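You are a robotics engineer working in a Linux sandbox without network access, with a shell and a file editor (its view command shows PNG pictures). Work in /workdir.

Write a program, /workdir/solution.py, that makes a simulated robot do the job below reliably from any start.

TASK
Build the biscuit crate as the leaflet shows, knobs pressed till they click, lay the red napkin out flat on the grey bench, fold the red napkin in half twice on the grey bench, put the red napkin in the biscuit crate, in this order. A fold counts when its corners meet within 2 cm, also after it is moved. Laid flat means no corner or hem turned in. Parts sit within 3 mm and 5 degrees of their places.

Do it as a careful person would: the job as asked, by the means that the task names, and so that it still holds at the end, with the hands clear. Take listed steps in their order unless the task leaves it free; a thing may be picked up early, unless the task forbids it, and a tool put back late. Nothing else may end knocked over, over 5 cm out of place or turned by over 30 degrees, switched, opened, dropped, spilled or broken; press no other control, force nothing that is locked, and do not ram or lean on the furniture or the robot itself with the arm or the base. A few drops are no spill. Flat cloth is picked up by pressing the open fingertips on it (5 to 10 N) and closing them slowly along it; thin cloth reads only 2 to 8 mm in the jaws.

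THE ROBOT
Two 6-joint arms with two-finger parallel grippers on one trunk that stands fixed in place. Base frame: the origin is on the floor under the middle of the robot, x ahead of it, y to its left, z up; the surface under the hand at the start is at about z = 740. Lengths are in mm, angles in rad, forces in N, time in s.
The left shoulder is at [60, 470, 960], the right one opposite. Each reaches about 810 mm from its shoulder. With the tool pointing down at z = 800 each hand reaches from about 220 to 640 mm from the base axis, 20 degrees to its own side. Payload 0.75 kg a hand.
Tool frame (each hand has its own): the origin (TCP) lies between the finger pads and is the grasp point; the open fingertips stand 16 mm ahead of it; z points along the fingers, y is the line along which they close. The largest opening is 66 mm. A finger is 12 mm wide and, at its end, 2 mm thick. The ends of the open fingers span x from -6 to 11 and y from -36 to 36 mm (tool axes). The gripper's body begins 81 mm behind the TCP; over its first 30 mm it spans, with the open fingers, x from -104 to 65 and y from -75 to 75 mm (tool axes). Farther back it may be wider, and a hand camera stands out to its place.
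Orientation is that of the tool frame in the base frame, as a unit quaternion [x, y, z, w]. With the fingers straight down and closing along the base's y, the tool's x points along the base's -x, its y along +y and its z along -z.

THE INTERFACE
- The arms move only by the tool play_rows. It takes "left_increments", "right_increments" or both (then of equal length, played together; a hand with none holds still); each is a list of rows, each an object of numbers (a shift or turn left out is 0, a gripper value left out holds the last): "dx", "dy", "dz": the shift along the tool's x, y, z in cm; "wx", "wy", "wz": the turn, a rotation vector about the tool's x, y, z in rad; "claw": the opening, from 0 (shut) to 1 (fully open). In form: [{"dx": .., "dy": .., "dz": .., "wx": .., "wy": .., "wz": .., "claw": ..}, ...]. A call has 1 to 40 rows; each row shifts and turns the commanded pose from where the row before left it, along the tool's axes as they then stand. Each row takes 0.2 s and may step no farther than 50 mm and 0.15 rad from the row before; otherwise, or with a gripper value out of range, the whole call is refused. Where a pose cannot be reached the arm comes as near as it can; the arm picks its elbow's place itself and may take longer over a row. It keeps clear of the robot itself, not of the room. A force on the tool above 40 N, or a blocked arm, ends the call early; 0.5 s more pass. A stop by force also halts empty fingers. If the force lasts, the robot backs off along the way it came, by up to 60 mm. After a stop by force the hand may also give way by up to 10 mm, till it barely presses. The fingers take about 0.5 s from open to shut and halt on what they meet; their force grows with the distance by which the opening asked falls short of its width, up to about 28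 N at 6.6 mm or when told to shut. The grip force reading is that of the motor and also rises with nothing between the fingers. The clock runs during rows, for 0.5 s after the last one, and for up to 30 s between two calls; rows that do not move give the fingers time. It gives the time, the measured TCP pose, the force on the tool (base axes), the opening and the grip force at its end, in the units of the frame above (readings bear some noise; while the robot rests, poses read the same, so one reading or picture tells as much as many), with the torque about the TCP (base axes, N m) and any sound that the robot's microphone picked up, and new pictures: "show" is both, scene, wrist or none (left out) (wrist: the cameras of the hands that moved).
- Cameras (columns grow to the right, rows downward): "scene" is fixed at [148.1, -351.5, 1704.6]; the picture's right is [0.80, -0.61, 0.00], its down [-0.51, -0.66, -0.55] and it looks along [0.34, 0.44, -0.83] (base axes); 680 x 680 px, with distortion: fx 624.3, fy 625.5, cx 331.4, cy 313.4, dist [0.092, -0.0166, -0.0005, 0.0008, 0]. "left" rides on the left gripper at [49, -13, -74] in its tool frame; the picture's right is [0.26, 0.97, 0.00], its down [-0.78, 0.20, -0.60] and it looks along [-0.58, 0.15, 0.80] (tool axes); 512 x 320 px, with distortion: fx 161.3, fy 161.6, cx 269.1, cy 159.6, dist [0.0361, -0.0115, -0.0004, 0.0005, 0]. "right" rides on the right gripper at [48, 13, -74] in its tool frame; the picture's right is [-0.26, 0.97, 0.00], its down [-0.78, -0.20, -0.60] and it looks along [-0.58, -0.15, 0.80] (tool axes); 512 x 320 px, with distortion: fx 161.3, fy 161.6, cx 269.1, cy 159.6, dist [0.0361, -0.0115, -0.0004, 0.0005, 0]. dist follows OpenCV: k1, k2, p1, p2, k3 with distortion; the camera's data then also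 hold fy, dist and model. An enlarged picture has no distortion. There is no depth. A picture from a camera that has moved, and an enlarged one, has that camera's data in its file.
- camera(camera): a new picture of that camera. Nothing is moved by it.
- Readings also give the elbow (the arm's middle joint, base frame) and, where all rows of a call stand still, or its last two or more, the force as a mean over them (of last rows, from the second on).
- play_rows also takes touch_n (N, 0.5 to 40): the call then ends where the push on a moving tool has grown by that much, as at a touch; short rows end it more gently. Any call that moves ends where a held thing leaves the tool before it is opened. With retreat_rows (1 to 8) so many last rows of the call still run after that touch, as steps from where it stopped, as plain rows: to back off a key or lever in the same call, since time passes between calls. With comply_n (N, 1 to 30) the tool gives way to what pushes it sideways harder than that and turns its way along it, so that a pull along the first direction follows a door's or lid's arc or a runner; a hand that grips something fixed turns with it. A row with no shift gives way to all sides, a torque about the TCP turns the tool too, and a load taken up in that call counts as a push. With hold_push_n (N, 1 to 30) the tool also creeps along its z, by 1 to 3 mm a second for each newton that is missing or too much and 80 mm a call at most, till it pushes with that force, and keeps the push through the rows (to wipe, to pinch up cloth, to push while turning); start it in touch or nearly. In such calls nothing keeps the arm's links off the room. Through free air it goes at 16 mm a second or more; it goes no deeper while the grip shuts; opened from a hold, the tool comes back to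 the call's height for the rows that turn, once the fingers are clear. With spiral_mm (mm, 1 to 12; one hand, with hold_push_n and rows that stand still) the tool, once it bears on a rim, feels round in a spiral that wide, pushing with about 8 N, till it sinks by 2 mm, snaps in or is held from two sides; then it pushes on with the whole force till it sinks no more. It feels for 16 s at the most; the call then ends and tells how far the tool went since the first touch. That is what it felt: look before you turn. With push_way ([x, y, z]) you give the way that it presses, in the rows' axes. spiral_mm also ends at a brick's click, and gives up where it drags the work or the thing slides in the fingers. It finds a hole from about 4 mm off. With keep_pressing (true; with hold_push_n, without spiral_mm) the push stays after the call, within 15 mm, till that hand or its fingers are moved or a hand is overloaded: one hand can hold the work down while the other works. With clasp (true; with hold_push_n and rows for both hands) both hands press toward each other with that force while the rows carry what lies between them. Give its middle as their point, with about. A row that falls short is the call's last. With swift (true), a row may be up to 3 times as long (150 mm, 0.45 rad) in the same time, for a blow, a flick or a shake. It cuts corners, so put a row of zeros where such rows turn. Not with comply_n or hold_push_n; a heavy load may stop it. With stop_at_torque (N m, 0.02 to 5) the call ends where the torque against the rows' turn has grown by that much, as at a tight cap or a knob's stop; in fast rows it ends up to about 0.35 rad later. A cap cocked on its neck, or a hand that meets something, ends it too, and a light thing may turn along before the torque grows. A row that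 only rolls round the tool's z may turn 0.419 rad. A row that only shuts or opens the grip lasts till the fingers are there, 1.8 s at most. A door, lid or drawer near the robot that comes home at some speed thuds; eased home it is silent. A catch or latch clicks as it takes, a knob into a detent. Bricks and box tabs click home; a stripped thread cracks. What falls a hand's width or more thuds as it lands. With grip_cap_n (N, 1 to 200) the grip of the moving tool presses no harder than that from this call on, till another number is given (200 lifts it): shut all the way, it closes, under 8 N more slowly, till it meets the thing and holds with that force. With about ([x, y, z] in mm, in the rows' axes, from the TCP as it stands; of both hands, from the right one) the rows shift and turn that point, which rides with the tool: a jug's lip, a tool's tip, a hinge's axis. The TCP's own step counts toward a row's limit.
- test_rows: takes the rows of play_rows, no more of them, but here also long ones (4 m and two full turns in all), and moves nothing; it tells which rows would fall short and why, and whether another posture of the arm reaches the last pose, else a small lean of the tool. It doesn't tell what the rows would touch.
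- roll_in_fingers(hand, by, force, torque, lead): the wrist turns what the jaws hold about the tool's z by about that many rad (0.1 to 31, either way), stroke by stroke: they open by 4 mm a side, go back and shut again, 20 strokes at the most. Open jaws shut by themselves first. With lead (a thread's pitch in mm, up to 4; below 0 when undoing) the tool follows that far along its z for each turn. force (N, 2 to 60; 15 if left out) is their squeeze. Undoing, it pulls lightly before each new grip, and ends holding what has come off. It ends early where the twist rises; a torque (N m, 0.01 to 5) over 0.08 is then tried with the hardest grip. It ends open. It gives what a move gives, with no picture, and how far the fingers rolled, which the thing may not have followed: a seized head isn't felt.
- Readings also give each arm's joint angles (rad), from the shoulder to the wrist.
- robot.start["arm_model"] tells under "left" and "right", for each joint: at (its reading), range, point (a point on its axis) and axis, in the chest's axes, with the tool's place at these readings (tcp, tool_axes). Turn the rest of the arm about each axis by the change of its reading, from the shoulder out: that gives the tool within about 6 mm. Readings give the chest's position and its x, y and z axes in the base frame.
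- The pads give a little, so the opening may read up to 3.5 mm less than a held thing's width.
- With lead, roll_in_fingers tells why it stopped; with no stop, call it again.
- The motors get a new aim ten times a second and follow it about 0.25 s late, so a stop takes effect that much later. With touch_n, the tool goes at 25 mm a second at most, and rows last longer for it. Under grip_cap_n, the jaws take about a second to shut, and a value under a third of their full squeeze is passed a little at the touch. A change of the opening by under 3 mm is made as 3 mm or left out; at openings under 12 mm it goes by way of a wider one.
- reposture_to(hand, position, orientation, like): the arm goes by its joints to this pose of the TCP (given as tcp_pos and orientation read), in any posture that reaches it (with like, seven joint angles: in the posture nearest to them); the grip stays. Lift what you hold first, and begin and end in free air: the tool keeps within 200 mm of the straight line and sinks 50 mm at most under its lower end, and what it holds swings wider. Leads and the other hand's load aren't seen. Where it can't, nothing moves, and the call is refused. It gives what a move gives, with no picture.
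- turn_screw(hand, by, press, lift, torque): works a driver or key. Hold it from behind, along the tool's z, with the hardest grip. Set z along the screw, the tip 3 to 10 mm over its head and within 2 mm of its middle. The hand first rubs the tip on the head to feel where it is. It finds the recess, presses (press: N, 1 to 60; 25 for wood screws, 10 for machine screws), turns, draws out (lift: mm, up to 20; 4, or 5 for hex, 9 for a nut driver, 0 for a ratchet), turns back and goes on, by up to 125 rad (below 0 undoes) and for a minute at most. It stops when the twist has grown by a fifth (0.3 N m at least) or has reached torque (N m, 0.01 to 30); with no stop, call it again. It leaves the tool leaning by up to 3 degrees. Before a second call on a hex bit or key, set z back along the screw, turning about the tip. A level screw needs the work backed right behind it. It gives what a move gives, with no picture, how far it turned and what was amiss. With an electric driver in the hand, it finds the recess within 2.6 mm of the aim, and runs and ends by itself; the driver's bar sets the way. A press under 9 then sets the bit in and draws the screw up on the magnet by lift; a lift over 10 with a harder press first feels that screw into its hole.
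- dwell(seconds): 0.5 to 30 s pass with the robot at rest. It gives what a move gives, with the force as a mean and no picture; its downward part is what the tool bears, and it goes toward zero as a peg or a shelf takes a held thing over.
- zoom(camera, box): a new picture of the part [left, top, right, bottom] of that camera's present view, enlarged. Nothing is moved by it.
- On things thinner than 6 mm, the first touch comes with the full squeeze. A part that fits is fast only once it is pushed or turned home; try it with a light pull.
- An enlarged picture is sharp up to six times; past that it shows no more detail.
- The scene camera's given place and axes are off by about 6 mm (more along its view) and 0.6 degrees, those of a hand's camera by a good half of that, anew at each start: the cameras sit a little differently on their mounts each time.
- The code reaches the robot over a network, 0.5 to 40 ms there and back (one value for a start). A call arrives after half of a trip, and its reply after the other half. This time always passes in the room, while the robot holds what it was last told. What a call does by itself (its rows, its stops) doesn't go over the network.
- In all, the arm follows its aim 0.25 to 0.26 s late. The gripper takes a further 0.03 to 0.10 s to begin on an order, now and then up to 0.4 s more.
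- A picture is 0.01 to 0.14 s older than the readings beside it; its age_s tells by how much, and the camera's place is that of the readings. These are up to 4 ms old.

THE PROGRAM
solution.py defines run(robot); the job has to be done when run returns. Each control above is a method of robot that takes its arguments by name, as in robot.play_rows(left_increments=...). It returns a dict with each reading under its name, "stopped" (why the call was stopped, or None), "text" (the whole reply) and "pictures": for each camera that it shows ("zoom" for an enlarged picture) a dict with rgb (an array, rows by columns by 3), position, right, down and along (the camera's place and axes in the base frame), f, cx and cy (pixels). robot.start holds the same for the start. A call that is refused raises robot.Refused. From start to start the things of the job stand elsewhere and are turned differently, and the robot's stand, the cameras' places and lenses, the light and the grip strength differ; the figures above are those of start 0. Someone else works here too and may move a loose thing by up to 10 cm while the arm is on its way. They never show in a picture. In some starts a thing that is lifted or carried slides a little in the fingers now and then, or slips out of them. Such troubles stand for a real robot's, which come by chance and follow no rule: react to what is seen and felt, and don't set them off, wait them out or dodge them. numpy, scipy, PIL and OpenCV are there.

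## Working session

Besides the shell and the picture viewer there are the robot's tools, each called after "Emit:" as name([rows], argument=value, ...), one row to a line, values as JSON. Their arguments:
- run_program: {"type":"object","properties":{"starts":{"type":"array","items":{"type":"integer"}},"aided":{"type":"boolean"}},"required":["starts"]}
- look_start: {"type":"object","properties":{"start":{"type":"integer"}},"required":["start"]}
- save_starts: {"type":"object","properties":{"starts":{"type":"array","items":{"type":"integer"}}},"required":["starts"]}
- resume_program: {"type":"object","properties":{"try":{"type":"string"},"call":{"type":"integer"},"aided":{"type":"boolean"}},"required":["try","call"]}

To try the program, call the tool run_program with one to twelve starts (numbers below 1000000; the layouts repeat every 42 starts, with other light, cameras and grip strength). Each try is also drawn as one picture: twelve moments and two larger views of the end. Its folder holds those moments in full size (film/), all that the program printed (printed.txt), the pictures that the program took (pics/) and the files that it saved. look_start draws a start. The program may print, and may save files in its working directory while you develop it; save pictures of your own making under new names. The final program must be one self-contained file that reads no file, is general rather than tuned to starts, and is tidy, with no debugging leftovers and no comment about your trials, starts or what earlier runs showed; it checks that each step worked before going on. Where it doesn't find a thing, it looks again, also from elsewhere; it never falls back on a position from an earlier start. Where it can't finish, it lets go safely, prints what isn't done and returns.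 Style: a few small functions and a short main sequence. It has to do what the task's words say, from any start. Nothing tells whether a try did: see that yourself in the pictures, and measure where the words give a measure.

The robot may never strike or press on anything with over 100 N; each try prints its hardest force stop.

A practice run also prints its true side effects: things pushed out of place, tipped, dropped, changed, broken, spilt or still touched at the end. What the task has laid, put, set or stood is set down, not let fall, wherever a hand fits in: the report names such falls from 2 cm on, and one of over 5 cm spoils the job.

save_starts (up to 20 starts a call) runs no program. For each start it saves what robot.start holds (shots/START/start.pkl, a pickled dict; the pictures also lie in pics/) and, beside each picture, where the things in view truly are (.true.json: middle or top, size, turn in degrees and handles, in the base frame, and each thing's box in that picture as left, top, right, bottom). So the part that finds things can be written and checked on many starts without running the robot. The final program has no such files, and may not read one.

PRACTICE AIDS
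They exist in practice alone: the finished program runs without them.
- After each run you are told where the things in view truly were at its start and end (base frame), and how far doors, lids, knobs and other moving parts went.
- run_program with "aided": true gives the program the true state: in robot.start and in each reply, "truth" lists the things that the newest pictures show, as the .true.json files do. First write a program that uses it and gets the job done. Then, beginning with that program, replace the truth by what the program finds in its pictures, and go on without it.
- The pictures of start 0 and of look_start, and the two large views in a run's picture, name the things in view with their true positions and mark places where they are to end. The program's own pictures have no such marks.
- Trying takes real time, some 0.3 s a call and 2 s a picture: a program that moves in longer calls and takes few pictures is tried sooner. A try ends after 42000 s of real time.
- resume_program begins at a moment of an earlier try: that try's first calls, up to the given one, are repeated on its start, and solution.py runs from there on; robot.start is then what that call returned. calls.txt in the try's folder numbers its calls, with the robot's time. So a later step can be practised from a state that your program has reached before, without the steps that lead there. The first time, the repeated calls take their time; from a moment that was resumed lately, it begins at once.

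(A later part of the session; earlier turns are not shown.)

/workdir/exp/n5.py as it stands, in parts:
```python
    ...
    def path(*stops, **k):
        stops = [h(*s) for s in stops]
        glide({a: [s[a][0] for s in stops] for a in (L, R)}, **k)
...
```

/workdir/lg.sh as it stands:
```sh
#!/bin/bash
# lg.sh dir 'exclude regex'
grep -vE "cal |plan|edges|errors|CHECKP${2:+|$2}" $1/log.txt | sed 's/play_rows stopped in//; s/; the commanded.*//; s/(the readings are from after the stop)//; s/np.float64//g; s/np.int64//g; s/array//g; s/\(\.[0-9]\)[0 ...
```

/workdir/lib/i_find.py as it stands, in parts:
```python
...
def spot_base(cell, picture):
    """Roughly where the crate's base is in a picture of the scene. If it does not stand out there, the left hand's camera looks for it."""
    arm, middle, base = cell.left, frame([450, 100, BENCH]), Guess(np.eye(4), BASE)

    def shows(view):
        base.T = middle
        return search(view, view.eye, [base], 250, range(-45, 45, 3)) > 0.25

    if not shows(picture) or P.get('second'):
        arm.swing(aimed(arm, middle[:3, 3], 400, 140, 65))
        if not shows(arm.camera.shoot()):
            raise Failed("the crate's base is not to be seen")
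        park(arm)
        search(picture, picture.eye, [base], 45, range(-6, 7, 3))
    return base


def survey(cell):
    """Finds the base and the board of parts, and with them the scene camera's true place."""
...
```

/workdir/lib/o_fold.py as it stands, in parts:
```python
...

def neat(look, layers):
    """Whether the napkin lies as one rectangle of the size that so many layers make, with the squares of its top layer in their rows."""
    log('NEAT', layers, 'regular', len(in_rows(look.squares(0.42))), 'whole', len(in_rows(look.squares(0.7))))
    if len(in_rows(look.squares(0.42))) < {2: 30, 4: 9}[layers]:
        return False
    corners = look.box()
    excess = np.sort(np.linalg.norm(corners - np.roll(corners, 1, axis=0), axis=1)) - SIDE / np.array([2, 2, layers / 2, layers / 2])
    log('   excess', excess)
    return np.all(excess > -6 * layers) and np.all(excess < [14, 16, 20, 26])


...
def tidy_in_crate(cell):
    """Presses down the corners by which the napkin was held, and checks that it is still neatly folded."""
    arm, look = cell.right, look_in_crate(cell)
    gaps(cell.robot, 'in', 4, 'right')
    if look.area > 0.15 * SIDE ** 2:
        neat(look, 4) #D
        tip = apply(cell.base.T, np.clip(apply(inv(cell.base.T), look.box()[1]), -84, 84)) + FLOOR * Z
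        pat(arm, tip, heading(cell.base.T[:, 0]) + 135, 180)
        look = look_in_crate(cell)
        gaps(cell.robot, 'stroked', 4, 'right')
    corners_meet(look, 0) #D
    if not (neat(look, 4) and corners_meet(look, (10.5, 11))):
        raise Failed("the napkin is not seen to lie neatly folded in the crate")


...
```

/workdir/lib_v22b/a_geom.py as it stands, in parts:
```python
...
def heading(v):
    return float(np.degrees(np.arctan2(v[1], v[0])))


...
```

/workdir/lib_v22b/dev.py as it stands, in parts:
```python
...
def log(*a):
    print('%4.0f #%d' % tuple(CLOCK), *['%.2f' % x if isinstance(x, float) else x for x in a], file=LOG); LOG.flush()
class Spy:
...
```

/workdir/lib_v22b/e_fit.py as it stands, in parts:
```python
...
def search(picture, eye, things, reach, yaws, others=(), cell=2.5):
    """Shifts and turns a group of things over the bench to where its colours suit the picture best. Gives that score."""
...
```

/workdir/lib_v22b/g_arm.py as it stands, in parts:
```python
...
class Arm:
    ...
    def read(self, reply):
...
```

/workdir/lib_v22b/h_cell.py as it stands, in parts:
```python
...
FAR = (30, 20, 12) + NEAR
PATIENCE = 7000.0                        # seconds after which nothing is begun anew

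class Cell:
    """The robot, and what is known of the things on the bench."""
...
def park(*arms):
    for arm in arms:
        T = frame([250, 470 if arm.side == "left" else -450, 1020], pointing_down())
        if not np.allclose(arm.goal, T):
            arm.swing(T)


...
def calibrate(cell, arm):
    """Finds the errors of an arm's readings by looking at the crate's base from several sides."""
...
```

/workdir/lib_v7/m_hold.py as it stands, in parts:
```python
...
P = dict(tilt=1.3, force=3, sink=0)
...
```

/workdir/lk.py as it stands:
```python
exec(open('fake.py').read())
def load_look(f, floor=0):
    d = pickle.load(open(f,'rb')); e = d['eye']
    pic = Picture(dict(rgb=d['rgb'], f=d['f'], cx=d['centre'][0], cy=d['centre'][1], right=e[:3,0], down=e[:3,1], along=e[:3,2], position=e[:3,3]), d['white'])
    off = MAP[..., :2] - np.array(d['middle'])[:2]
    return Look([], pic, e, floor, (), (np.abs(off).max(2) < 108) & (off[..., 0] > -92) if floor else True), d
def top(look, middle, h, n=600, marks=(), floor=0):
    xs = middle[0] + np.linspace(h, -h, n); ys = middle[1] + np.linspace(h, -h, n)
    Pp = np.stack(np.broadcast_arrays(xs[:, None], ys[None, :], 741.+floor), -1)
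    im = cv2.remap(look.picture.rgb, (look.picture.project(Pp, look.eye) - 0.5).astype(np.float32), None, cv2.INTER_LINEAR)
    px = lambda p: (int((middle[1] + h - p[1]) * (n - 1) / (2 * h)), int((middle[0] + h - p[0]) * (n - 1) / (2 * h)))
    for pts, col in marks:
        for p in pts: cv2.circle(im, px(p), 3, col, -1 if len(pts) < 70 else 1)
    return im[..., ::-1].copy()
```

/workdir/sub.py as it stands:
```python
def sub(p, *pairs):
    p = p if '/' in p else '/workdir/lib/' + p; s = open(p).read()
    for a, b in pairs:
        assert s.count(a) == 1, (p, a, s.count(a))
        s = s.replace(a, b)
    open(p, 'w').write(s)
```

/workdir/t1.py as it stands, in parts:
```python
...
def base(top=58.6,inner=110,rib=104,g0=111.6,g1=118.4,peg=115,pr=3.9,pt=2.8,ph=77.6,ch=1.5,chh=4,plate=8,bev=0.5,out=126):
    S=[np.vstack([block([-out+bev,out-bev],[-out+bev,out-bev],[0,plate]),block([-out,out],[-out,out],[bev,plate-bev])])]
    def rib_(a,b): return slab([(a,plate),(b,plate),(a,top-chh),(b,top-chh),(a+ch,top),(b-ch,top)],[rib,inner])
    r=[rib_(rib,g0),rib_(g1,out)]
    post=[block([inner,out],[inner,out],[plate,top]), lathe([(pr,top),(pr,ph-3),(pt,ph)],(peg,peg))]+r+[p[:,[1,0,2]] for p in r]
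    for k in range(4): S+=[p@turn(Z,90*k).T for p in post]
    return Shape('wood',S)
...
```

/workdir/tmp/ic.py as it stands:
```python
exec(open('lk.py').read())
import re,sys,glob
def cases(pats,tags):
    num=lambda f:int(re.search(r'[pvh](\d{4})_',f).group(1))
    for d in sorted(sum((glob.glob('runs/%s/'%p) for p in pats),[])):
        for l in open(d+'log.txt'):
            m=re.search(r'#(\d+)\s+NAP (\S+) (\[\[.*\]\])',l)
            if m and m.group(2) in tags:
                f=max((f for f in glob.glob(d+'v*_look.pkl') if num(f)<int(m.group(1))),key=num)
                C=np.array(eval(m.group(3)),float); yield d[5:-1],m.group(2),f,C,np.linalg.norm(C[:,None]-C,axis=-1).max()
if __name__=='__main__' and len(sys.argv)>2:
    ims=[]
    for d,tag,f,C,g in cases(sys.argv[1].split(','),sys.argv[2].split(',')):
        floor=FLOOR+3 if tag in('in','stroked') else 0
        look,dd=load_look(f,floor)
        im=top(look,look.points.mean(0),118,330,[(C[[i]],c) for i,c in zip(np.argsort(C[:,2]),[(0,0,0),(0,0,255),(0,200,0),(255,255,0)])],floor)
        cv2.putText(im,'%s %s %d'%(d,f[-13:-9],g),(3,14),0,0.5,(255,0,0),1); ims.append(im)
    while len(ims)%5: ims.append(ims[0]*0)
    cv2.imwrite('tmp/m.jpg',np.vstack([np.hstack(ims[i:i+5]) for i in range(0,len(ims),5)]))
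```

```bash
cd /workdir && for d in runs/16[568]_*; do grep -A6 'gaps stroked' $d/log.txt | grep -E 'gaps stroked|excess|CORNER|NEAT' | awk -v d=${d#runs/} '/gaps/{if(s)print s; s=d} {$1="";$2=""; if($0!=p || $3!="CORNER") s=s $0; if($3=="CORNER")p=$0} END{if(s)print s}'; done | sed 's/  */ /g; s/gaps stroked//' | cut -c1-190; grep -n "def box" -A16 lib/l_napkin.py; grep -n "def look_over" -A32 lib/l_napkin.py
```

```text
165_start48  [6, 9, 15, 15, 14, 19] NEAT 4 [3.3 5.3 6.8 6.8] squares 16 regular 16 [1.8 1.9 2. 2.3 2.6 3.4]
165_start50  [13, 19, 9, 8, 4, 11] NEAT 4 [-5.5 0. 2. 4.7] squares 15 regular 9 [ 9.2 11.2 11.3 15.1 15.5 16.4]
165_start57  [13, 13, 16, 1, 8, 10] NEAT 4 [0.1 2. 7.2 8.1] squares 17 regular 17 [2.2 2.2 2.3 4.6 4.8 6.9]
165_start57  [13, 6, 9, 8, 10, 5] NEAT 4 [4. 7.5 7.8 9.5] squares 22 regular 21 [ 5.9 5.9 6.4 7.7 7.7 10.5]
165_start60  [20, 9, 6, 22, 14, 13] NEAT 4 [-18. 0.5 1.6 3.1] squares 15 regular 13 [ 4.2 4.4 7.6 8.3 9.1 10.8]
165_start64  [8, 10, 19, 5, 19, 22] NEAT 4 [-22.8 3.2 4. 6.1] squares 16 regular 15 [3.8 4.1 4.5 4.6 5.7 9.7]
165_start66  [9, 9, 1, 12, 9, 10] NEAT 4 [-8.9 1.8 5.1 6.1] squares 16 regular 16 [2.6 3.2 3.4 4.1 4.4 5.5]
165_start72  [15, 20, 16, 6, 8, 7] NEAT 4 [-1.5 0.7 4.6 6.6] squares 17 regular 16 [ 2.7 2.7 4. 4. 5.1 10.7]
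165_start72  [14, 26, 7, 25, 18, 25] NEAT 4 [-7.2 -6.5 4.4 6. ] squares 15 regular 15 [2.5 2.9 2.9 3.2 4.2 5.8]
166_start100  [8, 14, 7, 17, 9, 20] CORNER differs 0.15 reach [9.2 8.2] NEAT 4 regular 13 whole 12
166_start104  [3, 12, 17, 11, 14, 16] CORNER differs 0.13 reach [9.8 7.8] NEAT 4 regular 17 whole 16 excess [3.3 5.8 8.9 9.8]
166_start84  [13, 5, 20, 9, 11, 18] CORNER differs 0.30 reach [ 1.4 -11.8] NEAT 4 regular 17 whole 16 excess [-4.4 5.6 5.7 9. ]
166_start84  [8, 7, 24, 10, 25, 30] CORNER differs 0.13 reach [-1.2 17.2] NEAT 4 regular 15 whole 13 excess [-2.7 1.2 5.6 7.7]
166_start85  [3, 17, 12, 15, 9, 10] NEAT 4 regular 9 whole 7
166_start85  [11, 29, 6, 19, 12, 30] NEAT 4 regular 8 whole 7
166_start86  [5, 9, 14, 9, 17, 12] CORNER differs 0.14 reach [4.8 2.9] NEAT 4 regular 16 whole 16 excess [3. 5. 7.5 9.5]
166_start91  [16, 21, 14, 13, 25, 33] CORNER differs 0.29 reach [ 19.8 -13.2] NEAT 4 regular 18 whole 15 excess [-9.5 6.5 7. 9.5]
166_start96  [18, 23, 9, 10, 9, 16] CORNER differs 0.13 reach [15.8 4.8] NEAT 4 regular 17 whole 16 excess [ 1.5 5.5 10.5 18.5]
166_start96  [16, 12, 12, 3, 4, 3] CORNER differs 0.15 reach [0.8 8.2] NEAT 4 regular 13 whole 13
168_start105  [16, 22, 16, 22, 15, 10] CORNER differs 0.13 reach [-1.2 -0.8] NEAT 4 regular 11 whole 10 excess [-7.5 3.5 5.5 8.9]
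168_start105  [6, 6, 13, 5, 15, 18] CORNER differs 0.28 reach [ 1.8 -13.2] NEAT 4 regular 20 whole 17 excess [1.2 3.9 5.2 5.5]
168_start107  [56, 48, 29, 14, 33, 21] CORNER differs 0.26 reach [-14.8 36.2] NEAT 4 regular 16 whole 14 excess [-6.4 -2. 4.7 8.5]
168_start109  [16, 16, 24, 31, 33, 16] CORNER differs 0.15 reach [-0.9 6.8] NEAT 4 regular 15 whole 15 excess [-12.5 -6.5 4. 4.1]
168_start111  [7, 4, 20, 10, 20, 20] CORNER differs 0.12 reach [3.8 8.2] NEAT 4 regular 16 whole 13 excess [-14.8 6.2 7.5 8.5]
168_start112  [10, 13, 24, 22, 21, 26] CORNER differs 0.17 reach [9.2 6.8] NEAT 4 regular 15 whole 15 excess [11.3 13. 14.1 18.8]
168_start118  [18, 11, 19, 7, 30, 26] CORNER differs 0.13 reach [-1.2 6.8] NEAT 4 regular 15 whole 14 excess [-4. 5. 5.9 12.9]
168_start118  [4, 13, 26, 10, 23, 19] CORNER differs 0.13 reach [0.3 3.8] NEAT 4 regular 18 whole 16 excess [0.8 5. 7.8 8.8]
168_start119  [15, 6, 2, 15, 14, 8] CORNER differs 0.20 reach [ 3.2 29.2] NEAT 4 regular 10 whole 9 excess [-29.4 2.7 2.7 11. ]
168_start122  [10, 6, 18, 9, 24, 19] CORNER differs 0.14 reach [2.2 9.8] NEAT 4 regular 16 whole 12 excess [-22.2 5.5 9.7 13.3]
168_start124  [6, 12, 21, 6, 21, 21] CORNER differs 0.12 reach [0.8 0.8] NEAT 4 regular 11 whole 11 excess [-25. -4.9 8.5 11.6]
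168_start124  [13, 13, 9, 4, 11, 12] CORNER differs 0.11 reach [2.2 5.2] NEAT 4 regular 14 whole 13 excess [-7.3 -0.3 5.7 10.6]
168_start125  [29, 17, 10, 13, 21, 9] CORNER differs 0.12 reach [9.2 3.2] NEAT 4 regular 15 whole 15 excess [-29.5 0.1 4.1 15.6]
168_start125  [44, 42, 40, 3, 11, 10] CORNER differs 0.21 reach [-0.8 15.2] NEAT 4 regular 14 whole 13 excess [-22.5 5.4 12.5 13.5]
107:    def box(self):
108-        """The four corners of the napkin as it lies: near right, far right, far left, near left."""
109-        points = np.c_[cv2.boxPoints(cv2.minAreaRect(np.float32(self.points[:, :2]))), [BENCH + 1] * 4]
110-        return self.trued(points[[np.argmax(points @ level(wrap(heading(points[1] - points[0]), 90) + a)) for a in (-135, -45, 45, 135)]])
111-
112-    def trued(self, points):
113-        """Four rough corners, each moved on to the edges next to it where these are to be seen."""
114-        corners = points.copy()
115-        for i, side in itertools.product(range(4), (-1, 1)):
116-            along, across = (unit(points[(i + k) % 4] - points[i]) for k in (side, -side))
117-            found = self.edge(points[i] + 30 * along + 8 * across, heading(across))
118-            corners[i] += 0 if found is None else (found - points[i]) @ across * across
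119-        return corners
120-
121-
122-def grid_of(places):
123-    """Numbers the middles of red squares by row and column, from 0. Also gives the grid's two steps."""
170:def look_over(cell, arm, spot, half=190, floor=0.0):
171-    """A look from above with a free hand."""
172-    target = np.r_[spot[:2], BENCH]
173-    distance, steepest = (400, 88) if floor else (140 + half, 75)
174-    poses = [aimed(arm, target, distance, heading(arm.shoulder - target), elevation) for elevation in (steepest, 65, 55, 45)]
175-    poses[:0] = [aimed(arm, target, 570, 90, 50, off=22.5)] * (half > 250 and arm is cell.left)
176-    arm.swing(next((T for T in poses if arm.posture(T) is not None), poses[-1]))
177-    arm.grip(OPENING, 1)
178-    return look_with(cell, arm, target, half, floor)
179-
180-
181-def find_napkin(cell, near=(455, 0), half=360):
182-    """Looks for the napkin with the scene camera, and with the hands' cameras where that does not show all of it."""
183-    cell.room_over = relief(cell.things)
184-    clear_view(cell, near)
185-    looks = [look_with(cell, None, near, half)]
186-    for spot in ((480, -250), (620, -400), (470, 80)):
187-        park(*cell.arms)
188-        if looks[-1].whole:
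189-            return looks[-1]
190-        spot = looks[-1].points.mean(0) if looks[-1].area > 0.04 * SIDE ** 2 else spot
191-        looks.append(look_over(cell, cell.left if spot[1] > -120 else cell.right, spot, 260))
192-    park(*cell.arms)
193-    look = max(looks, key=lambda look: look.area)
194-    if look.area < 0.1 * SIDE ** 2:
195-        raise Failed("the napkin is not to be seen")
196-    return look
```

```bash
cd /workdir && python3 tmp/ic.py '168_*' stroked
```

```text
(no output)
```

View /workdir/tmp/m.jpg

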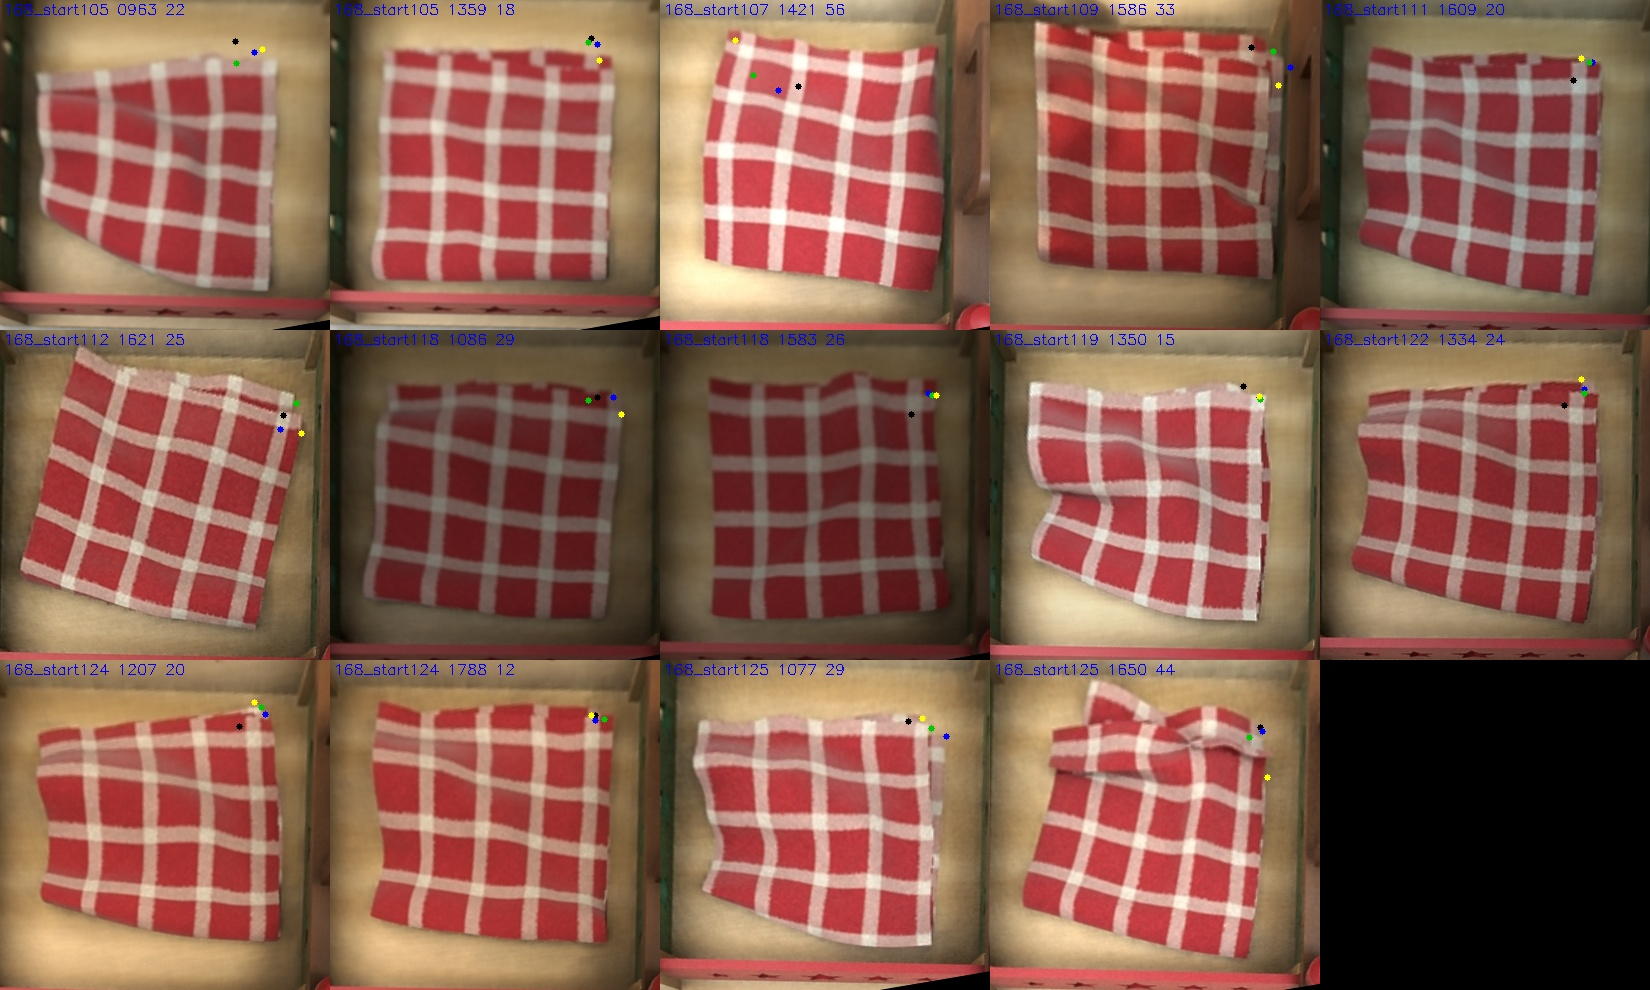

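```bash
cd /workdir && cat > tmp/l2.py <<'E'
import re,numpy as np,glob
get=lambda l: np.array(eval(re.search(r'(\[\[.*\]\])',l).group(1)),float)
mx=lambda C: np.linalg.norm(C[:,None]-C,axis=-1).max()
rows=[]
for d in sorted(glob.glob('runs/16[568]_*/')):
    L=open(d+'log.txt').read().split('\n')
    for i,l in enumerate(L):
        if 'NAP apex' in l:
            p=max(j for j in range(i) if 'NAP pinched' in L[j])
            ex=[np.array(m.split('[')[1].strip(']').split(),float) for m in L[p:i] if 'excess' in m]
            a=max(j for j in range(i) if 'NAP laid2' in L[j]); C=get(L[a]); o=np.argsort(C[:,0])
            dl=max(abs(C[o[0],1]-C[o[1],1]),abs(C[o[2],1]-C[o[3],1]))
            g=[]
            for m in L[i:]:
                if 'NAP round' in m: break
                if 'NAP laid4' in m and not g or 'NAP patted' in m: g.append(round(mx(get(m))))
            rows.append((dl,ex[0],ex[-1],g))
for r in sorted(rows,key=lambda r:r[0]): print(int(r[0]),r[1].round(),r[2].round(),r[3])
E
python3 tmp/l2.py
```

```text
Traceback (most recent call last):
  File "/workdir/tmp/l2.py", line 17, in <module>
    rows.append((dl,ex[0],ex[-1],g))
                    ~~^^^
IndexError: list index out of range
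```

```bash
cd /workdir && sed -i "s/m.split('\[')\[1\].strip('\]')/m.split('[')[1].split(']')[0]/; s/if 'excess' in m\]/if 'excess' in m or 'NEAT 2 [' in m]/" tmp/l2.py && python3 tmp/l2.py
```

```text
1 [ 4.  6.  9. 11.] [ 3.  7. 11. 14.] [28]
1 [ 6.  8. 12. 16.] [10. 12. 12. 14.] [9]
1 [ 6.  8. 10. 15.] [6. 6. 8. 8.] [28]
1 [ 4.  6. 13. 14.] [ 2.  5. 10. 12.] [9, 10, 21]
2 [ 6.  7. 10. 12.] [ 5.  6. 12. 14.] [24, 19, 19]
2 [ 6.  6. 11. 13.] [ 5.  6. 11. 13.] [35]
2 [ 5.  5. 10. 11.] [ 2.  2. 11. 12.] [18, 16, 16]
2 [ 6.  6. 12. 12.] [ 5.  6. 11. 13.] [22, 24, 22]
2 [ 4.  6. 11. 14.] [ 2.  5. 13. 14.] [15, 15, 12]
2 [-7.  4. 10. 12.] [-3.  6.  6. 11.] [23, 16, 17]
2 [5. 6. 9. 9.] [ 4.  6.  9. 11.] [25, 20, 20]
2 [ 5.  8.  6. 12.] [ 4.  8. 10. 12.] [16, 12, 17]
2 [ 4.  4. 11. 13.] [ 2.  3. 13. 13.] [40, 38, 33]
2 [-3.  2.  7. 10.] [-6.  2. 11. 12.] [36]
2 [ 4.  5.  8. 12.] [ 0.  4. 13. 18.] [17, 14, 20]
2 [ 5.  6. 10. 11.] [ 2.  4. 11. 12.] [22, 23, 26]
3 [4. 4. 8. 9.] [ 1.  5. 10. 11.] [18, 6, 13]
3 [ 5.  7.  6. 16.] [ 3.  4. 10. 13.] [40]
3 [ 2.  5.  8. 11.] [-0.  4. 10. 12.] [21, 21, 20]
3 [ 4.  6. 10. 16.] [ 2.  5. 13. 14.] [51]
3 [ 6.  7. 11. 14.] [ 5.  5. 12. 12.] [15, 15, 23]
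3 [ 4.  6. 12. 12.] [ 2.  4.  9. 12.] [18, 15, 16]
3 [ 6.  6.  8. 11.] [ 6.  6. 11. 13.] [25, 19, 18]
3 [ 5.  5. 11. 12.] [ 2.  5. 10. 12.] [21, 17, 26]
3 [ 6.  7. 10. 10.] [ 4.  4. 11. 14.] [24, 22, 15]
3 [ 5.  7. 11. 11.] [ 2.  4. 11. 12.] [16, 16, 24]
3 [ 5.  7. 10. 11.] [ 4.  6. 10. 12.] [23, 17, 13]
4 [ 4.  7.  8. 16.] [ 2.  4. 13. 18.] [37]
4 [ 2.  6. 14. 15.] [ 3.  4. 11. 13.] [31]
4 [ 5.  8.  9. 12.] [ 1.  6. 13. 13.] [24, 21, 26]
4 [ 7.  7. 10. 10.] [ 5.  6. 12. 14.] [27, 17, 17]
4 [ 5.  6. 11. 11.] [ 4.  4. -1. 10.] [26, 17, 30]
4 [ 4.  5. 11. 16.] [ 3.  5. 13. 15.] [21, 19, 44]
5 [ 4.  5. 12. 13.] [ 2.  4. 10. 12.] [19, 16, 20]
5 [ 5.  5.  7. 11.] [ 3.  3. 11. 11.] [49]
5 [-2.  4. 10. 16.] [ 0.  3.  9. 16.] [58]
6 [ 4.  6. 11. 13.] [ 3.  3. 11. 11.] [157]
9 [ 0.  4. 11. 15.] [-2.  2. 13. 17.] [40]
10 [ 3.  6.  6. 20.] [ 4. 12.  7. 17.] [13, 14, 19]
13 [4. 5. 8. 8.] [ 3.  8. 10. 11.] [26, 26, 30]
14 [ 3.  6. 15. 19.] [ 2.  6.  8. 15.] [42]
15 [ 1.  5. 10. 15.] [ 4.  7.  7. 13.] [44]
16 [ 2.  7. 18. 25.] [ 7.  7.  5. 18.] [64]
16 [ 3.  6. 17. 20.] [ 5.  7.  9. 12.] [31]
16 [ 4.  5.  1. 17.] [ 3. 10. 10. 18.] [31, 29, 56]
17 [ 3.  6.  6. 15.] [ 2.  3. 11. 17.] [39, 23, 22]
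17 [ 4.  5.  7. 11.] [ 3.  4.  9. 11.] [39, 31, 30]
21 [ 4.  7. 14. 22.] [ 3.  8. 14. 17.] [19, 17, 22]
22 [ 4.  7.  8. 16.] [ 6.  6. 13. 18.] [25, 26, 29]
31 [3. 8. 6. 9.] [ 4. 13. -4. -3.] [31, 32, 33]
```

```bash
cd /workdir && cat > tmp/e.py <<'E'
import sys; sys.path.insert(0,'/workdir')
from sub import sub
sub('o_fold.py',
('def neat(look, layers):','def neat(look, layers, slack=1.0):'),
('np.all(excess > -6 * layers) and np.all(excess < [14, 16, 20, 26])','np.all(excess / slack > -6 * layers) and np.all(excess / slack < [14, 16, 20, 26])'),
('if not (neat(look, 4) and corners_meet','if not (neat(look, 4, 0.68) and corners_meet'))
E
python3 tmp/e.py; cat > exp/sv.py <<'E'


def run(robot):
    robot = Spy(robot); cell = Cell(robot); P['second'] = 1
    survey(cell)
    for arm in cell.arms:
        calibrate(cell, arm); park(arm)
    log('base', cell.base.T[:3, 3], heading(cell.base.T[:, 0]))
E
./mk.sh exp/sv.py; cat strip.py
```

```text
"""Builds the final file from lib/, leaving out the development lines."""
import ast, glob, re, sys
src = ''.join(open(f).read() for f in sorted(glob.glob('/workdir/lib/[a-z]_*.py')))
DEV = {'log', 'draw', 'draw_look', 'rep', 'nap', 'gaps', 'peek', 'snap', 'checkpoint', 'zoomed'}
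drop = set()
for node in ast.walk(ast.parse(src)):
    if isinstance(node, ast.Expr) and isinstance(node.value, ast.Call) and getattr(node.value.func, 'id', '') in DEV:
        drop |= set(range(node.lineno, node.end_lineno + 1))
out = ''.join(l for i, l in enumerate(src.splitlines(True), 1) if i not in drop and not l.rstrip().endswith('#D'))
ast.parse(out)
open(sys.argv[1], 'w').write(out)
print(len(out.splitlines()), 'lines; left over:', re.findall(r'\b(?:%s|P|CLOCK|ORACLE|Spy|deg)[(\[.]' % '|'.join(DEV), out))
```

Emit:
run_program(starts=[115,50], aided=true)

```text
start 115: the program ran to its end; ended at 51 s after 87 calls; force stops 0; side effects: none; picture: runs/171_start115/film.png
truly, at the start (base frame, mm): crate base middle [446.0, 48.0, 779.0], turned -85.0 degrees; green fir side middle [487.0, 420.0, 773.0], turned 5.0 degrees; red star side middle [490.0, 385.0, 773.0], turned 5.0 degrees; cream arched side middle [493.0, 350.0, 784.0], turned 5.0 degrees; green fir side middle [496.0, 315.0, 773.0], turned 5.0 degrees; handle rail middle [479.0, 501.0, 781.0], turned 5.0 degrees; handle rail middle [483.0, 458.0, 781.0], turned 5.0 degrees; red corner knob middle [318.0, 493.0, 759.0], turned 93.0 degrees; red corner knob middle [321.0, 417.0, 762.0], turned -85.0 degrees; red corner knob middle [311.0, 372.0, 759.0], turned 109.0 degrees; red corner knob middle [276.0, 320.0, 751.0], turned -139.0 degrees; red napkin middle [483.0, -229.0, 757.0], its own corners [[441.0, -255.0, 740.0], [388.0, -229.0, 757.0], [434.0, -199.0, 771.0], [572.0, -304.0, 741.0]], 25% lying open; grey bench top [645.0, 30.0, 740.0], turned 90.0 degrees; biscuit crate top [446.0, 48.0, 749.0], turned -85.0 degrees; crate parts board middle [463.0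, 403.0, 750.0], turned -85.0 degrees
truly, at the end (base frame, mm): crate base middle [446.0, 48.0, 779.0], turned -85.0 degrees; green fir side middle [487.0, 420.0, 773.0], turned 5.0 degrees; red star side middle [490.0, 385.0, 773.0], turned 5.0 degrees; cream arched side middle [493.0, 350.0, 784.0], turned 5.0 degrees; green fir side middle [496.0, 315.0, 773.0], turned 5.0 degrees; handle rail middle [479.0, 501.0, 781.0], turned 5.0 degrees; handle rail middle [483.0, 458.0, 781.0], turned 5.0 degrees; red corner knob middle [318.0, 493.0, 759.0], turned 93.0 degrees; red corner knob middle [321.0, 417.0, 762.0], turned -85.0 degrees; red corner knob middle [311.0, 372.0, 759.0], turned 109.0 degrees; red corner knob middle [276.0, 320.0, 751.0], turned -139.0 degrees; red napkin middle [483.0, -229.0, 757.0], its own corners [[441.0, -255.0, 740.0], [388.0, -229.0, 757.0], [434.0, -199.0, 771.0], [572.0, -304.0, 741.0]], 25% lying open; grey bench top [645.0, 30.0, 740.0], turned 90.0 degrees; biscuit crate top [446.0, 48.0, 749.0], turned -85.0 degrees; crate parts board middle [463.0, 403.0, 750.0], turned -85.0 degrees

start 50: the program ran to its end; ended at 51 s after 87 calls; force stops 0; side effects: none; picture: runs/171_start50/film.png
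truly, at the start (base frame, mm): crate base middle [453.0, 37.0, 779.0], turned -94.0 degrees; green fir side middle [475.0, 405.0, 773.0], turned 0.0 degrees; red star side middle [475.0, 370.0, 773.0], turned 0.0 degrees; cream arched side middle [475.0, 335.0, 784.0], turned 0.0 degrees; green fir side middle [475.0, 300.0, 773.0], turned 0.0 degrees; handle rail middle [475.0, 486.0, 781.0], turned 0.0 degrees; handle rail middle [475.0, 443.0, 781.0], turned 0.0 degrees; red corner knob middle [321.0, 252.0, 751.0], turned -108.0 degrees; red corner knob middle [309.0, 559.0, 751.0], turned -146.0 degrees; red corner knob middle [310.0, 363.0, 762.0], turned -90.0 degrees; red corner knob middle [310.0, 310.0, 762.0], turned -90.0 degrees; red napkin middle [412.0, -228.0, 756.0], its own corners [[368.0, -260.0, 741.0], [331.0, -180.0, 741.0], [420.0, -91.0, 741.0], [509.0, -326.0, 741.0]], 34% lying open; grey bench top [645.0, 30.0, 740.0], turned 90.0 degrees; biscuit crate top [453.0, 37.0, 749.0], turned -94.0 degrees; crate parts board middle [450.0, 390.0, 750.0], turned -90.0 degrees
truly, at the end (base frame, mm): crate base middle [453.0, 37.0, 779.0], turned -94.0 degrees; green fir side middle [475.0, 405.0, 773.0], turned 0.0 degrees; red star side middle [475.0, 370.0, 773.0], turned 0.0 degrees; cream arched side middle [475.0, 335.0, 784.0], turned 0.0 degrees; green fir side middle [475.0, 300.0, 773.0], turned 0.0 degrees; handle rail middle [475.0, 486.0, 781.0], turned 0.0 degrees; handle rail middle [475.0, 443.0, 781.0], turned 0.0 degrees; red corner knob middle [321.0, 252.0, 751.0], turned -108.0 degrees; red corner knob middle [309.0, 559.0, 751.0], turned -146.0 degrees; red corner knob middle [310.0, 363.0, 762.0], turned -90.0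 degrees; red corner knob middle [310.0, 310.0, 762.0], turned -90.0 degrees; red napkin middle [412.0, -228.0, 756.0], its own corners [[368.0, -260.0, 741.0], [331.0, -180.0, 741.0], [420.0, -91.0, 741.0], [509.0, -326.0, 741.0]], 34% lying open; biscuit crate top [453.0, 37.0, 749.0], turned -94.0 degrees; crate parts board middle [450.0, 390.0, 750.0], turned -90.0 degrees
```

```bash
cd /workdir; for d in runs/171_*; do ./lg.sh $d 'TRUTH' | cut -c1-160; done
```

```text
   9 #8 survey [460.5  47.8 740. ] [0.82, 1.0, 0.9, 0.99, 0.95, 0.62, 0.78, 0.0] [ 4.9  0.1  4.6  0.1  0.2 -0. ]
  51 #87 base [446.5  51.  740. ] 5.64
   8 #8 survey [451.8  69.8 740. ] [0.44, 0.31, 0.3, 0.45, 0.81, 0.8, 0.84, 0.0] [ 5.8 21.2 -0.2 -0.5  0.1 -0. ]
  51 #87 base [449.9  34.2 740. ] -4.66
```

```bash
cd /workdir && cat > tmp/e.py <<'E'
import sys; sys.path.insert(0,'/workdir')
from sub import sub
sub('i_find.py',(" or P.get('second')",""))
sub('h_cell.py',("PATIENCE = 7000.0","PATIENCE = 7500.0"))
E
python3 tmp/e.py; rm -rf lib_v23; cp -r lib lib_v23; python3 strip.py solution.py; cat > tmp/chk.py <<'E'
import ast,builtins,symtable,re
src=open('/workdir/solution.py').read(); top=symtable.symtable(src,'s','exec')
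G={s.get_name() for s in top.get_symbols() if s.is_assigned() or s.is_imported() or s.is_namespace()}
def walk(t):
    used=set()
    for c in t.get_children(): used|=walk(c)
    for s in t.get_symbols():
        n=s.get_name()
        if s.is_referenced(): used.add(n)
        if s.is_global() and n not in G and not hasattr(builtins,n): print('UNDEFINED',t.get_name(),n)
    if t.get_type()=='function':
        for s in t.get_symbols():
            if s.is_local() and s.get_name() not in used and s.get_name() not in ('_','.0','self'): print('unused',t.get_name(),s.get_name())
    return used
walk(top)
for n in G|set(re.findall(r'def (\w+)',src))|set(re.findall(r'self\.(\w+)',src)):
    if len(re.findall(r'\b%s\b'%n,src))<2 and n!='run': print('never used',n)
print(max(map(len,src.splitlines())))
E
python3 tmp/chk.py; head -30 solution.py; grep -n -E '#' solution.py | grep -v -- '# ----' | sed 's/.*#/#/' | cut -c1-130 | tr '\n' '|' | cut -c1-5000; grep -n -i -E 'open\(|truth|pickle|imwrite' solution.py; cat mock.py | head -60
```

```text
2575 lines; left over: ['log(', 'log(']
unused block ys
unused block zs
unused lathe at
unused lathe a
unused slab ys
unused __init__ spacing
unused rim_samples centre
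unused rim_samples radius
unused distance points
unused profiles image
unused profiles at
unused profiles across
unused search free
unused search colour
unused base_shape post
unused rail_shape leg
unused rail_shape s
unused line A
unused aims lead
unused by_joints reason
unused play lead
unused views eye
unused genexpr k
unused swing_over cost
unused wall_holds part
unused watch_from off
unused find_part places
unused feel_down way
unused fit_part places
unused measure_knob bearings
unused plan_knob ends
unused press_knob cost
unused shift_knob tilt
unused lies_flat spread
unused look_over distance
unused glide rest
unused glide done
unused bear step
unused lift_off height
unused back_off height
unused straddle bench
unused lambda rows
unused gather pose
unused plan cost
unused scoop plan
unused roll_out far
unused roll_out front
unused by_corner T
unused corner_offers arms
unused rim_offers arms
unused rim_offers away_from
unused trail facing
unused abreast turned
unused lambda stops
unused lambda inward
unused draw_out unsure
unused hem_hold differs
unused lambda stops
unused turn_strip start
unused turn_strip poses
unused turn_strip spot
unused turn_strip yaw
unused lambda stops
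unused lambda far
unused draw_near spot
unused take_by_faces under
unused persist reason
152
import contextlib
import itertools

import cv2
import numpy as np
from scipy import ndimage
from scipy.linalg import block_diag
from scipy.optimize import least_squares
from scipy.spatial import ConvexHull
from scipy.spatial.transform import Rotation

BENCH = 740.0          # height of the bench top
TIP = 16.0             # the fingertips stand this far ahead of the TCP
OPENING = 66.0
X, Y, Z = np.eye(3)


class Failed(Exception):
    """A step did not work."""


# ---------------------------------------------------------------- geometry

def unit(v):
    v = np.asarray(v, float)
    return v / (np.linalg.norm(v, axis=-1, keepdims=True) + 1e-12)


def rotation(vector):
    return cv2.Rodrigues(np.asarray(vector, float))[0]
# height of the bench top|# the fingertips stand this far ahead of the TCP|# heights over the bench; grooves and pegs lie at +-PITCH|# the middle of a knob's head|# the room's left wall lies beyond this|# N mm / rad|# the hand's body in tool axes, with a margin|# of the joints' zeros, of the shoulder's place, and of the camera's mount|# which finger, by the tool's y, is on the side of the cloth that the hand holds|# the camera on the hand|# moving|# how far (mm) the rounds of a fit look for an edge|# seconds after which nothing is begun anew|# the arm whose camera is on the crate|# varies the way of a renewed attempt|# places where the napkin has just not been got hold of|# how often in a row the open napkin has been laid out anew|# a knob that is on its peg but not yet pressed home|# where the bench ends on the right, once that has been seen|# the parts on the base, each with its place in the base's frame|# as they stand on their board|# where the left arm reaches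 all of the crate|# with the tool this high, what it carries clears the crate|# it may have slid in the fingers|# a side comes down clear of the pegs|# from the board|# how far a peg stands out of its rail|# the napkin's side, and the pitch and width of its pale stripes|# mm to a pixel of the map|# A stance is a tool pose as six numbers that can be blended: the place of the fingertips,|# the hand's lean (a level rotation vector) and its turn about the upright (degrees).|# the middle of the fingers' ends, in the tool's frame|# fingertips are set down beyond this, clear of the bench's edge|# how much of a single hem a hand takes|# the opening that holds so many layers without creasing them|# a tighter grip than is needed tangles the layers|# where the napkin is laid out and folded|# how far apart the hands are when they hold the two ends of a hem|# x points from the hems to the crease|# where the right hand can stand upright on the folded napkin's loose corner|# a hem is pale, or cuts through red squares|# the napkin has crept while it was taken up|# how far ahead the folded napkin is slid to the bench's end|# how far its corner stands out there|# with the lower fingertip there|# the lowest layer droops, and would be tucked under|# bent up while loose, the layers hang evenly|# the base stood too far from that arm|
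exec(open('lk.py').read())
P={}; ORACLE=[None]; CLOCK=[0,0]
for _n in ('draw','draw_look','rep','nap','gaps','peek','snap','checkpoint'): globals()[_n]=lambda *a,**k:None
deg=lambda g: np.r_[g[:3], np.degrees(g[3:])]
class Mock:
    class Refused(Exception): pass
    def __init__(s, n=3):
        s.start=pickle.load(open(f'shots/{n}/start.pkl','rb')); s.t=0.0; s.w={'left':66.,'right':66.}
    def bind(s, cell): s.cell=cell; s.T={a.side:a.aim.copy() for a in cell.arms}
    def reply(s):
        r=dict(stopped=None,text='',clock=s.t)
        for a in s.cell.arms:
            T=s.T[a.side]; q=angles(shifted(T,-a.shoulder),a.q)+lags(a.q).mean(0); T=a.told(q)
            r.update({a.side+'_tcp_pos':T[:3,3],a.side+'_orientation':Rotation.from_matrix(T[:3,:3]).as_quat(),a.side+'_joint angles':np.insert(q*a.signs,2,0),a.side+'_width':s.w[a.side],a.side+'_grasp_force':1.5,a.side+'_wrist_force':[0,0,0]})
        return r
    def play_rows(s,**k):
        for side in s.T:
            for row in k.get(side+'_increments',[]):
                s.T[side]=s.T[side]@frame(10*np.array([row['dx'],row['dy'],row['dz']]),rotation([row['wx'],row['wy'],row['wz']]))
                assert 0<=row.get('claw',0)<=1
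                s.w[side]=row.get('claw',s.w[side]/66)*66 or 5
        if between_hands(*s.T.values())<3: print("HANDS CLOSE", between_hands(*s.T.values()))
        s.t+=0.5+0.2*max(len(v) for a,v in k.items() if 'incr' in a); return s.reply()
    def reposture_to(s,hand,position,orientation,like): s.T[hand]=frame(position,Rotation.from_quat(orientation).as_matrix()); s.t+=2; return s.reply()
    def dwell(s,seconds): s.t+=seconds; return s.reply()
def fresh(n=3):
    r=Mock(n); c=Cell(r); r.bind(c); c.base=Guess(CRATE_ASIDE,BASE); c.things=[c.base]
    for sh,x,y in ((CREAM,1,0),(RED,-1,0),(GREEN,0,1),(GREEN,0,-1),(RAIL,0,1),(RAIL,0,-1)):
        t=Guess(np.eye(4),sh); c.things.append(t); c.built[t]=frame([x*PITCH,y*PITCH,POST_TOP if sh is RAIL else FLOOR],turn(Z,90*x))
    for x in (-PITCH,PITCH):
        for y in (-PITCH,PITCH): t=Guess(np.eye(4),KNOB); c.things.append(t); c.built[t]=frame([x,y,POST_TOP+8])
    c.place_crate(CRATE_ASIDE); c.room_over=relief(c.things); park(*c.arms); return c
```

```bash
cd /workdir && ls && wc -l solution.py lib/*.py && python3 tmp/chk.py | head -40
```

```text
exp
exp0.py
fake.py
last.sh
lastn.sh
lg.sh
lib
lib_v1
lib_v10
lib_v11
lib_v12
lib_v13
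lib_v14
lib_v15
lib_v16
lib_v17
lib_v18
lib_v19
lib_v2
lib_v20
lib_v21
lib_v22
lib_v22b
lib_v23
lib_v3
lib_v4
lib_v5
lib_v6
lib_v7
lib_v8
lib_v9
lk.py
load.py
log.txt
lr.sh
mk.sh
mock.py
montage.py
pics
runs
shots
show.py
solution.py
start0
strip.py
sub.py
t1.py
t10.py
t11.py
t12.py
t13.py
t14.py
t15.py
t16.py
t17.py
t18.py
t19.py
t2.py
t20.py
t21.py
t22.py
t23.py
t24.py
t25.py
t26.py
t27.py
t28.py
t29.py
t3.py
t30.py
t31.py
t32.py
t33.py
t34.py
t35.py
t36.py
t4.py
t40.py
t41.py
t42.py
t43.py
t5.py
t6.py
t7.py
t8.py
t9.py
tmp
  2575 solution.py
    81 lib/a_geom.py
    38 lib/base0.py
    85 lib/c_eye.py
    65 lib/d_shape.py
   122 lib/dev.py
   178 lib/e_fit.py
    35 lib/f_parts.py
   303 lib/g_arm.py
   127 lib/h_cell.py
    47 lib/i_find.py
   278 lib/j_crate.py
   360 lib/k_knobs.py
   196 lib/l_napkin.py
   310 lib/m_hold.py
   241 lib/n_flat.py
   307 lib/o_fold.py
    87 lib/p_main.py
  5435 total
unused block ys
unused block zs
unused lathe at
unused lathe a
unused slab ys
unused __init__ spacing
unused rim_samples centre
unused rim_samples radius
unused distance points
unused profiles image
unused profiles at
unused profiles across
unused search free
unused search colour
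unused base_shape post
unused rail_shape leg
unused rail_shape s
unused line A
unused aims lead
unused by_joints reason
unused play lead
unused views eye
unused genexpr k
unused swing_over cost
unused wall_holds part
unused watch_from off
unused find_part places
unused feel_down way
unused fit_part places
unused measure_knob bearings
unused plan_knob ends
unused press_knob cost
unused shift_knob tilt
unused lies_flat spread
unused look_over distance
unused glide rest
unused glide done
unused bear step
unused lift_off height
unused back_off height
```

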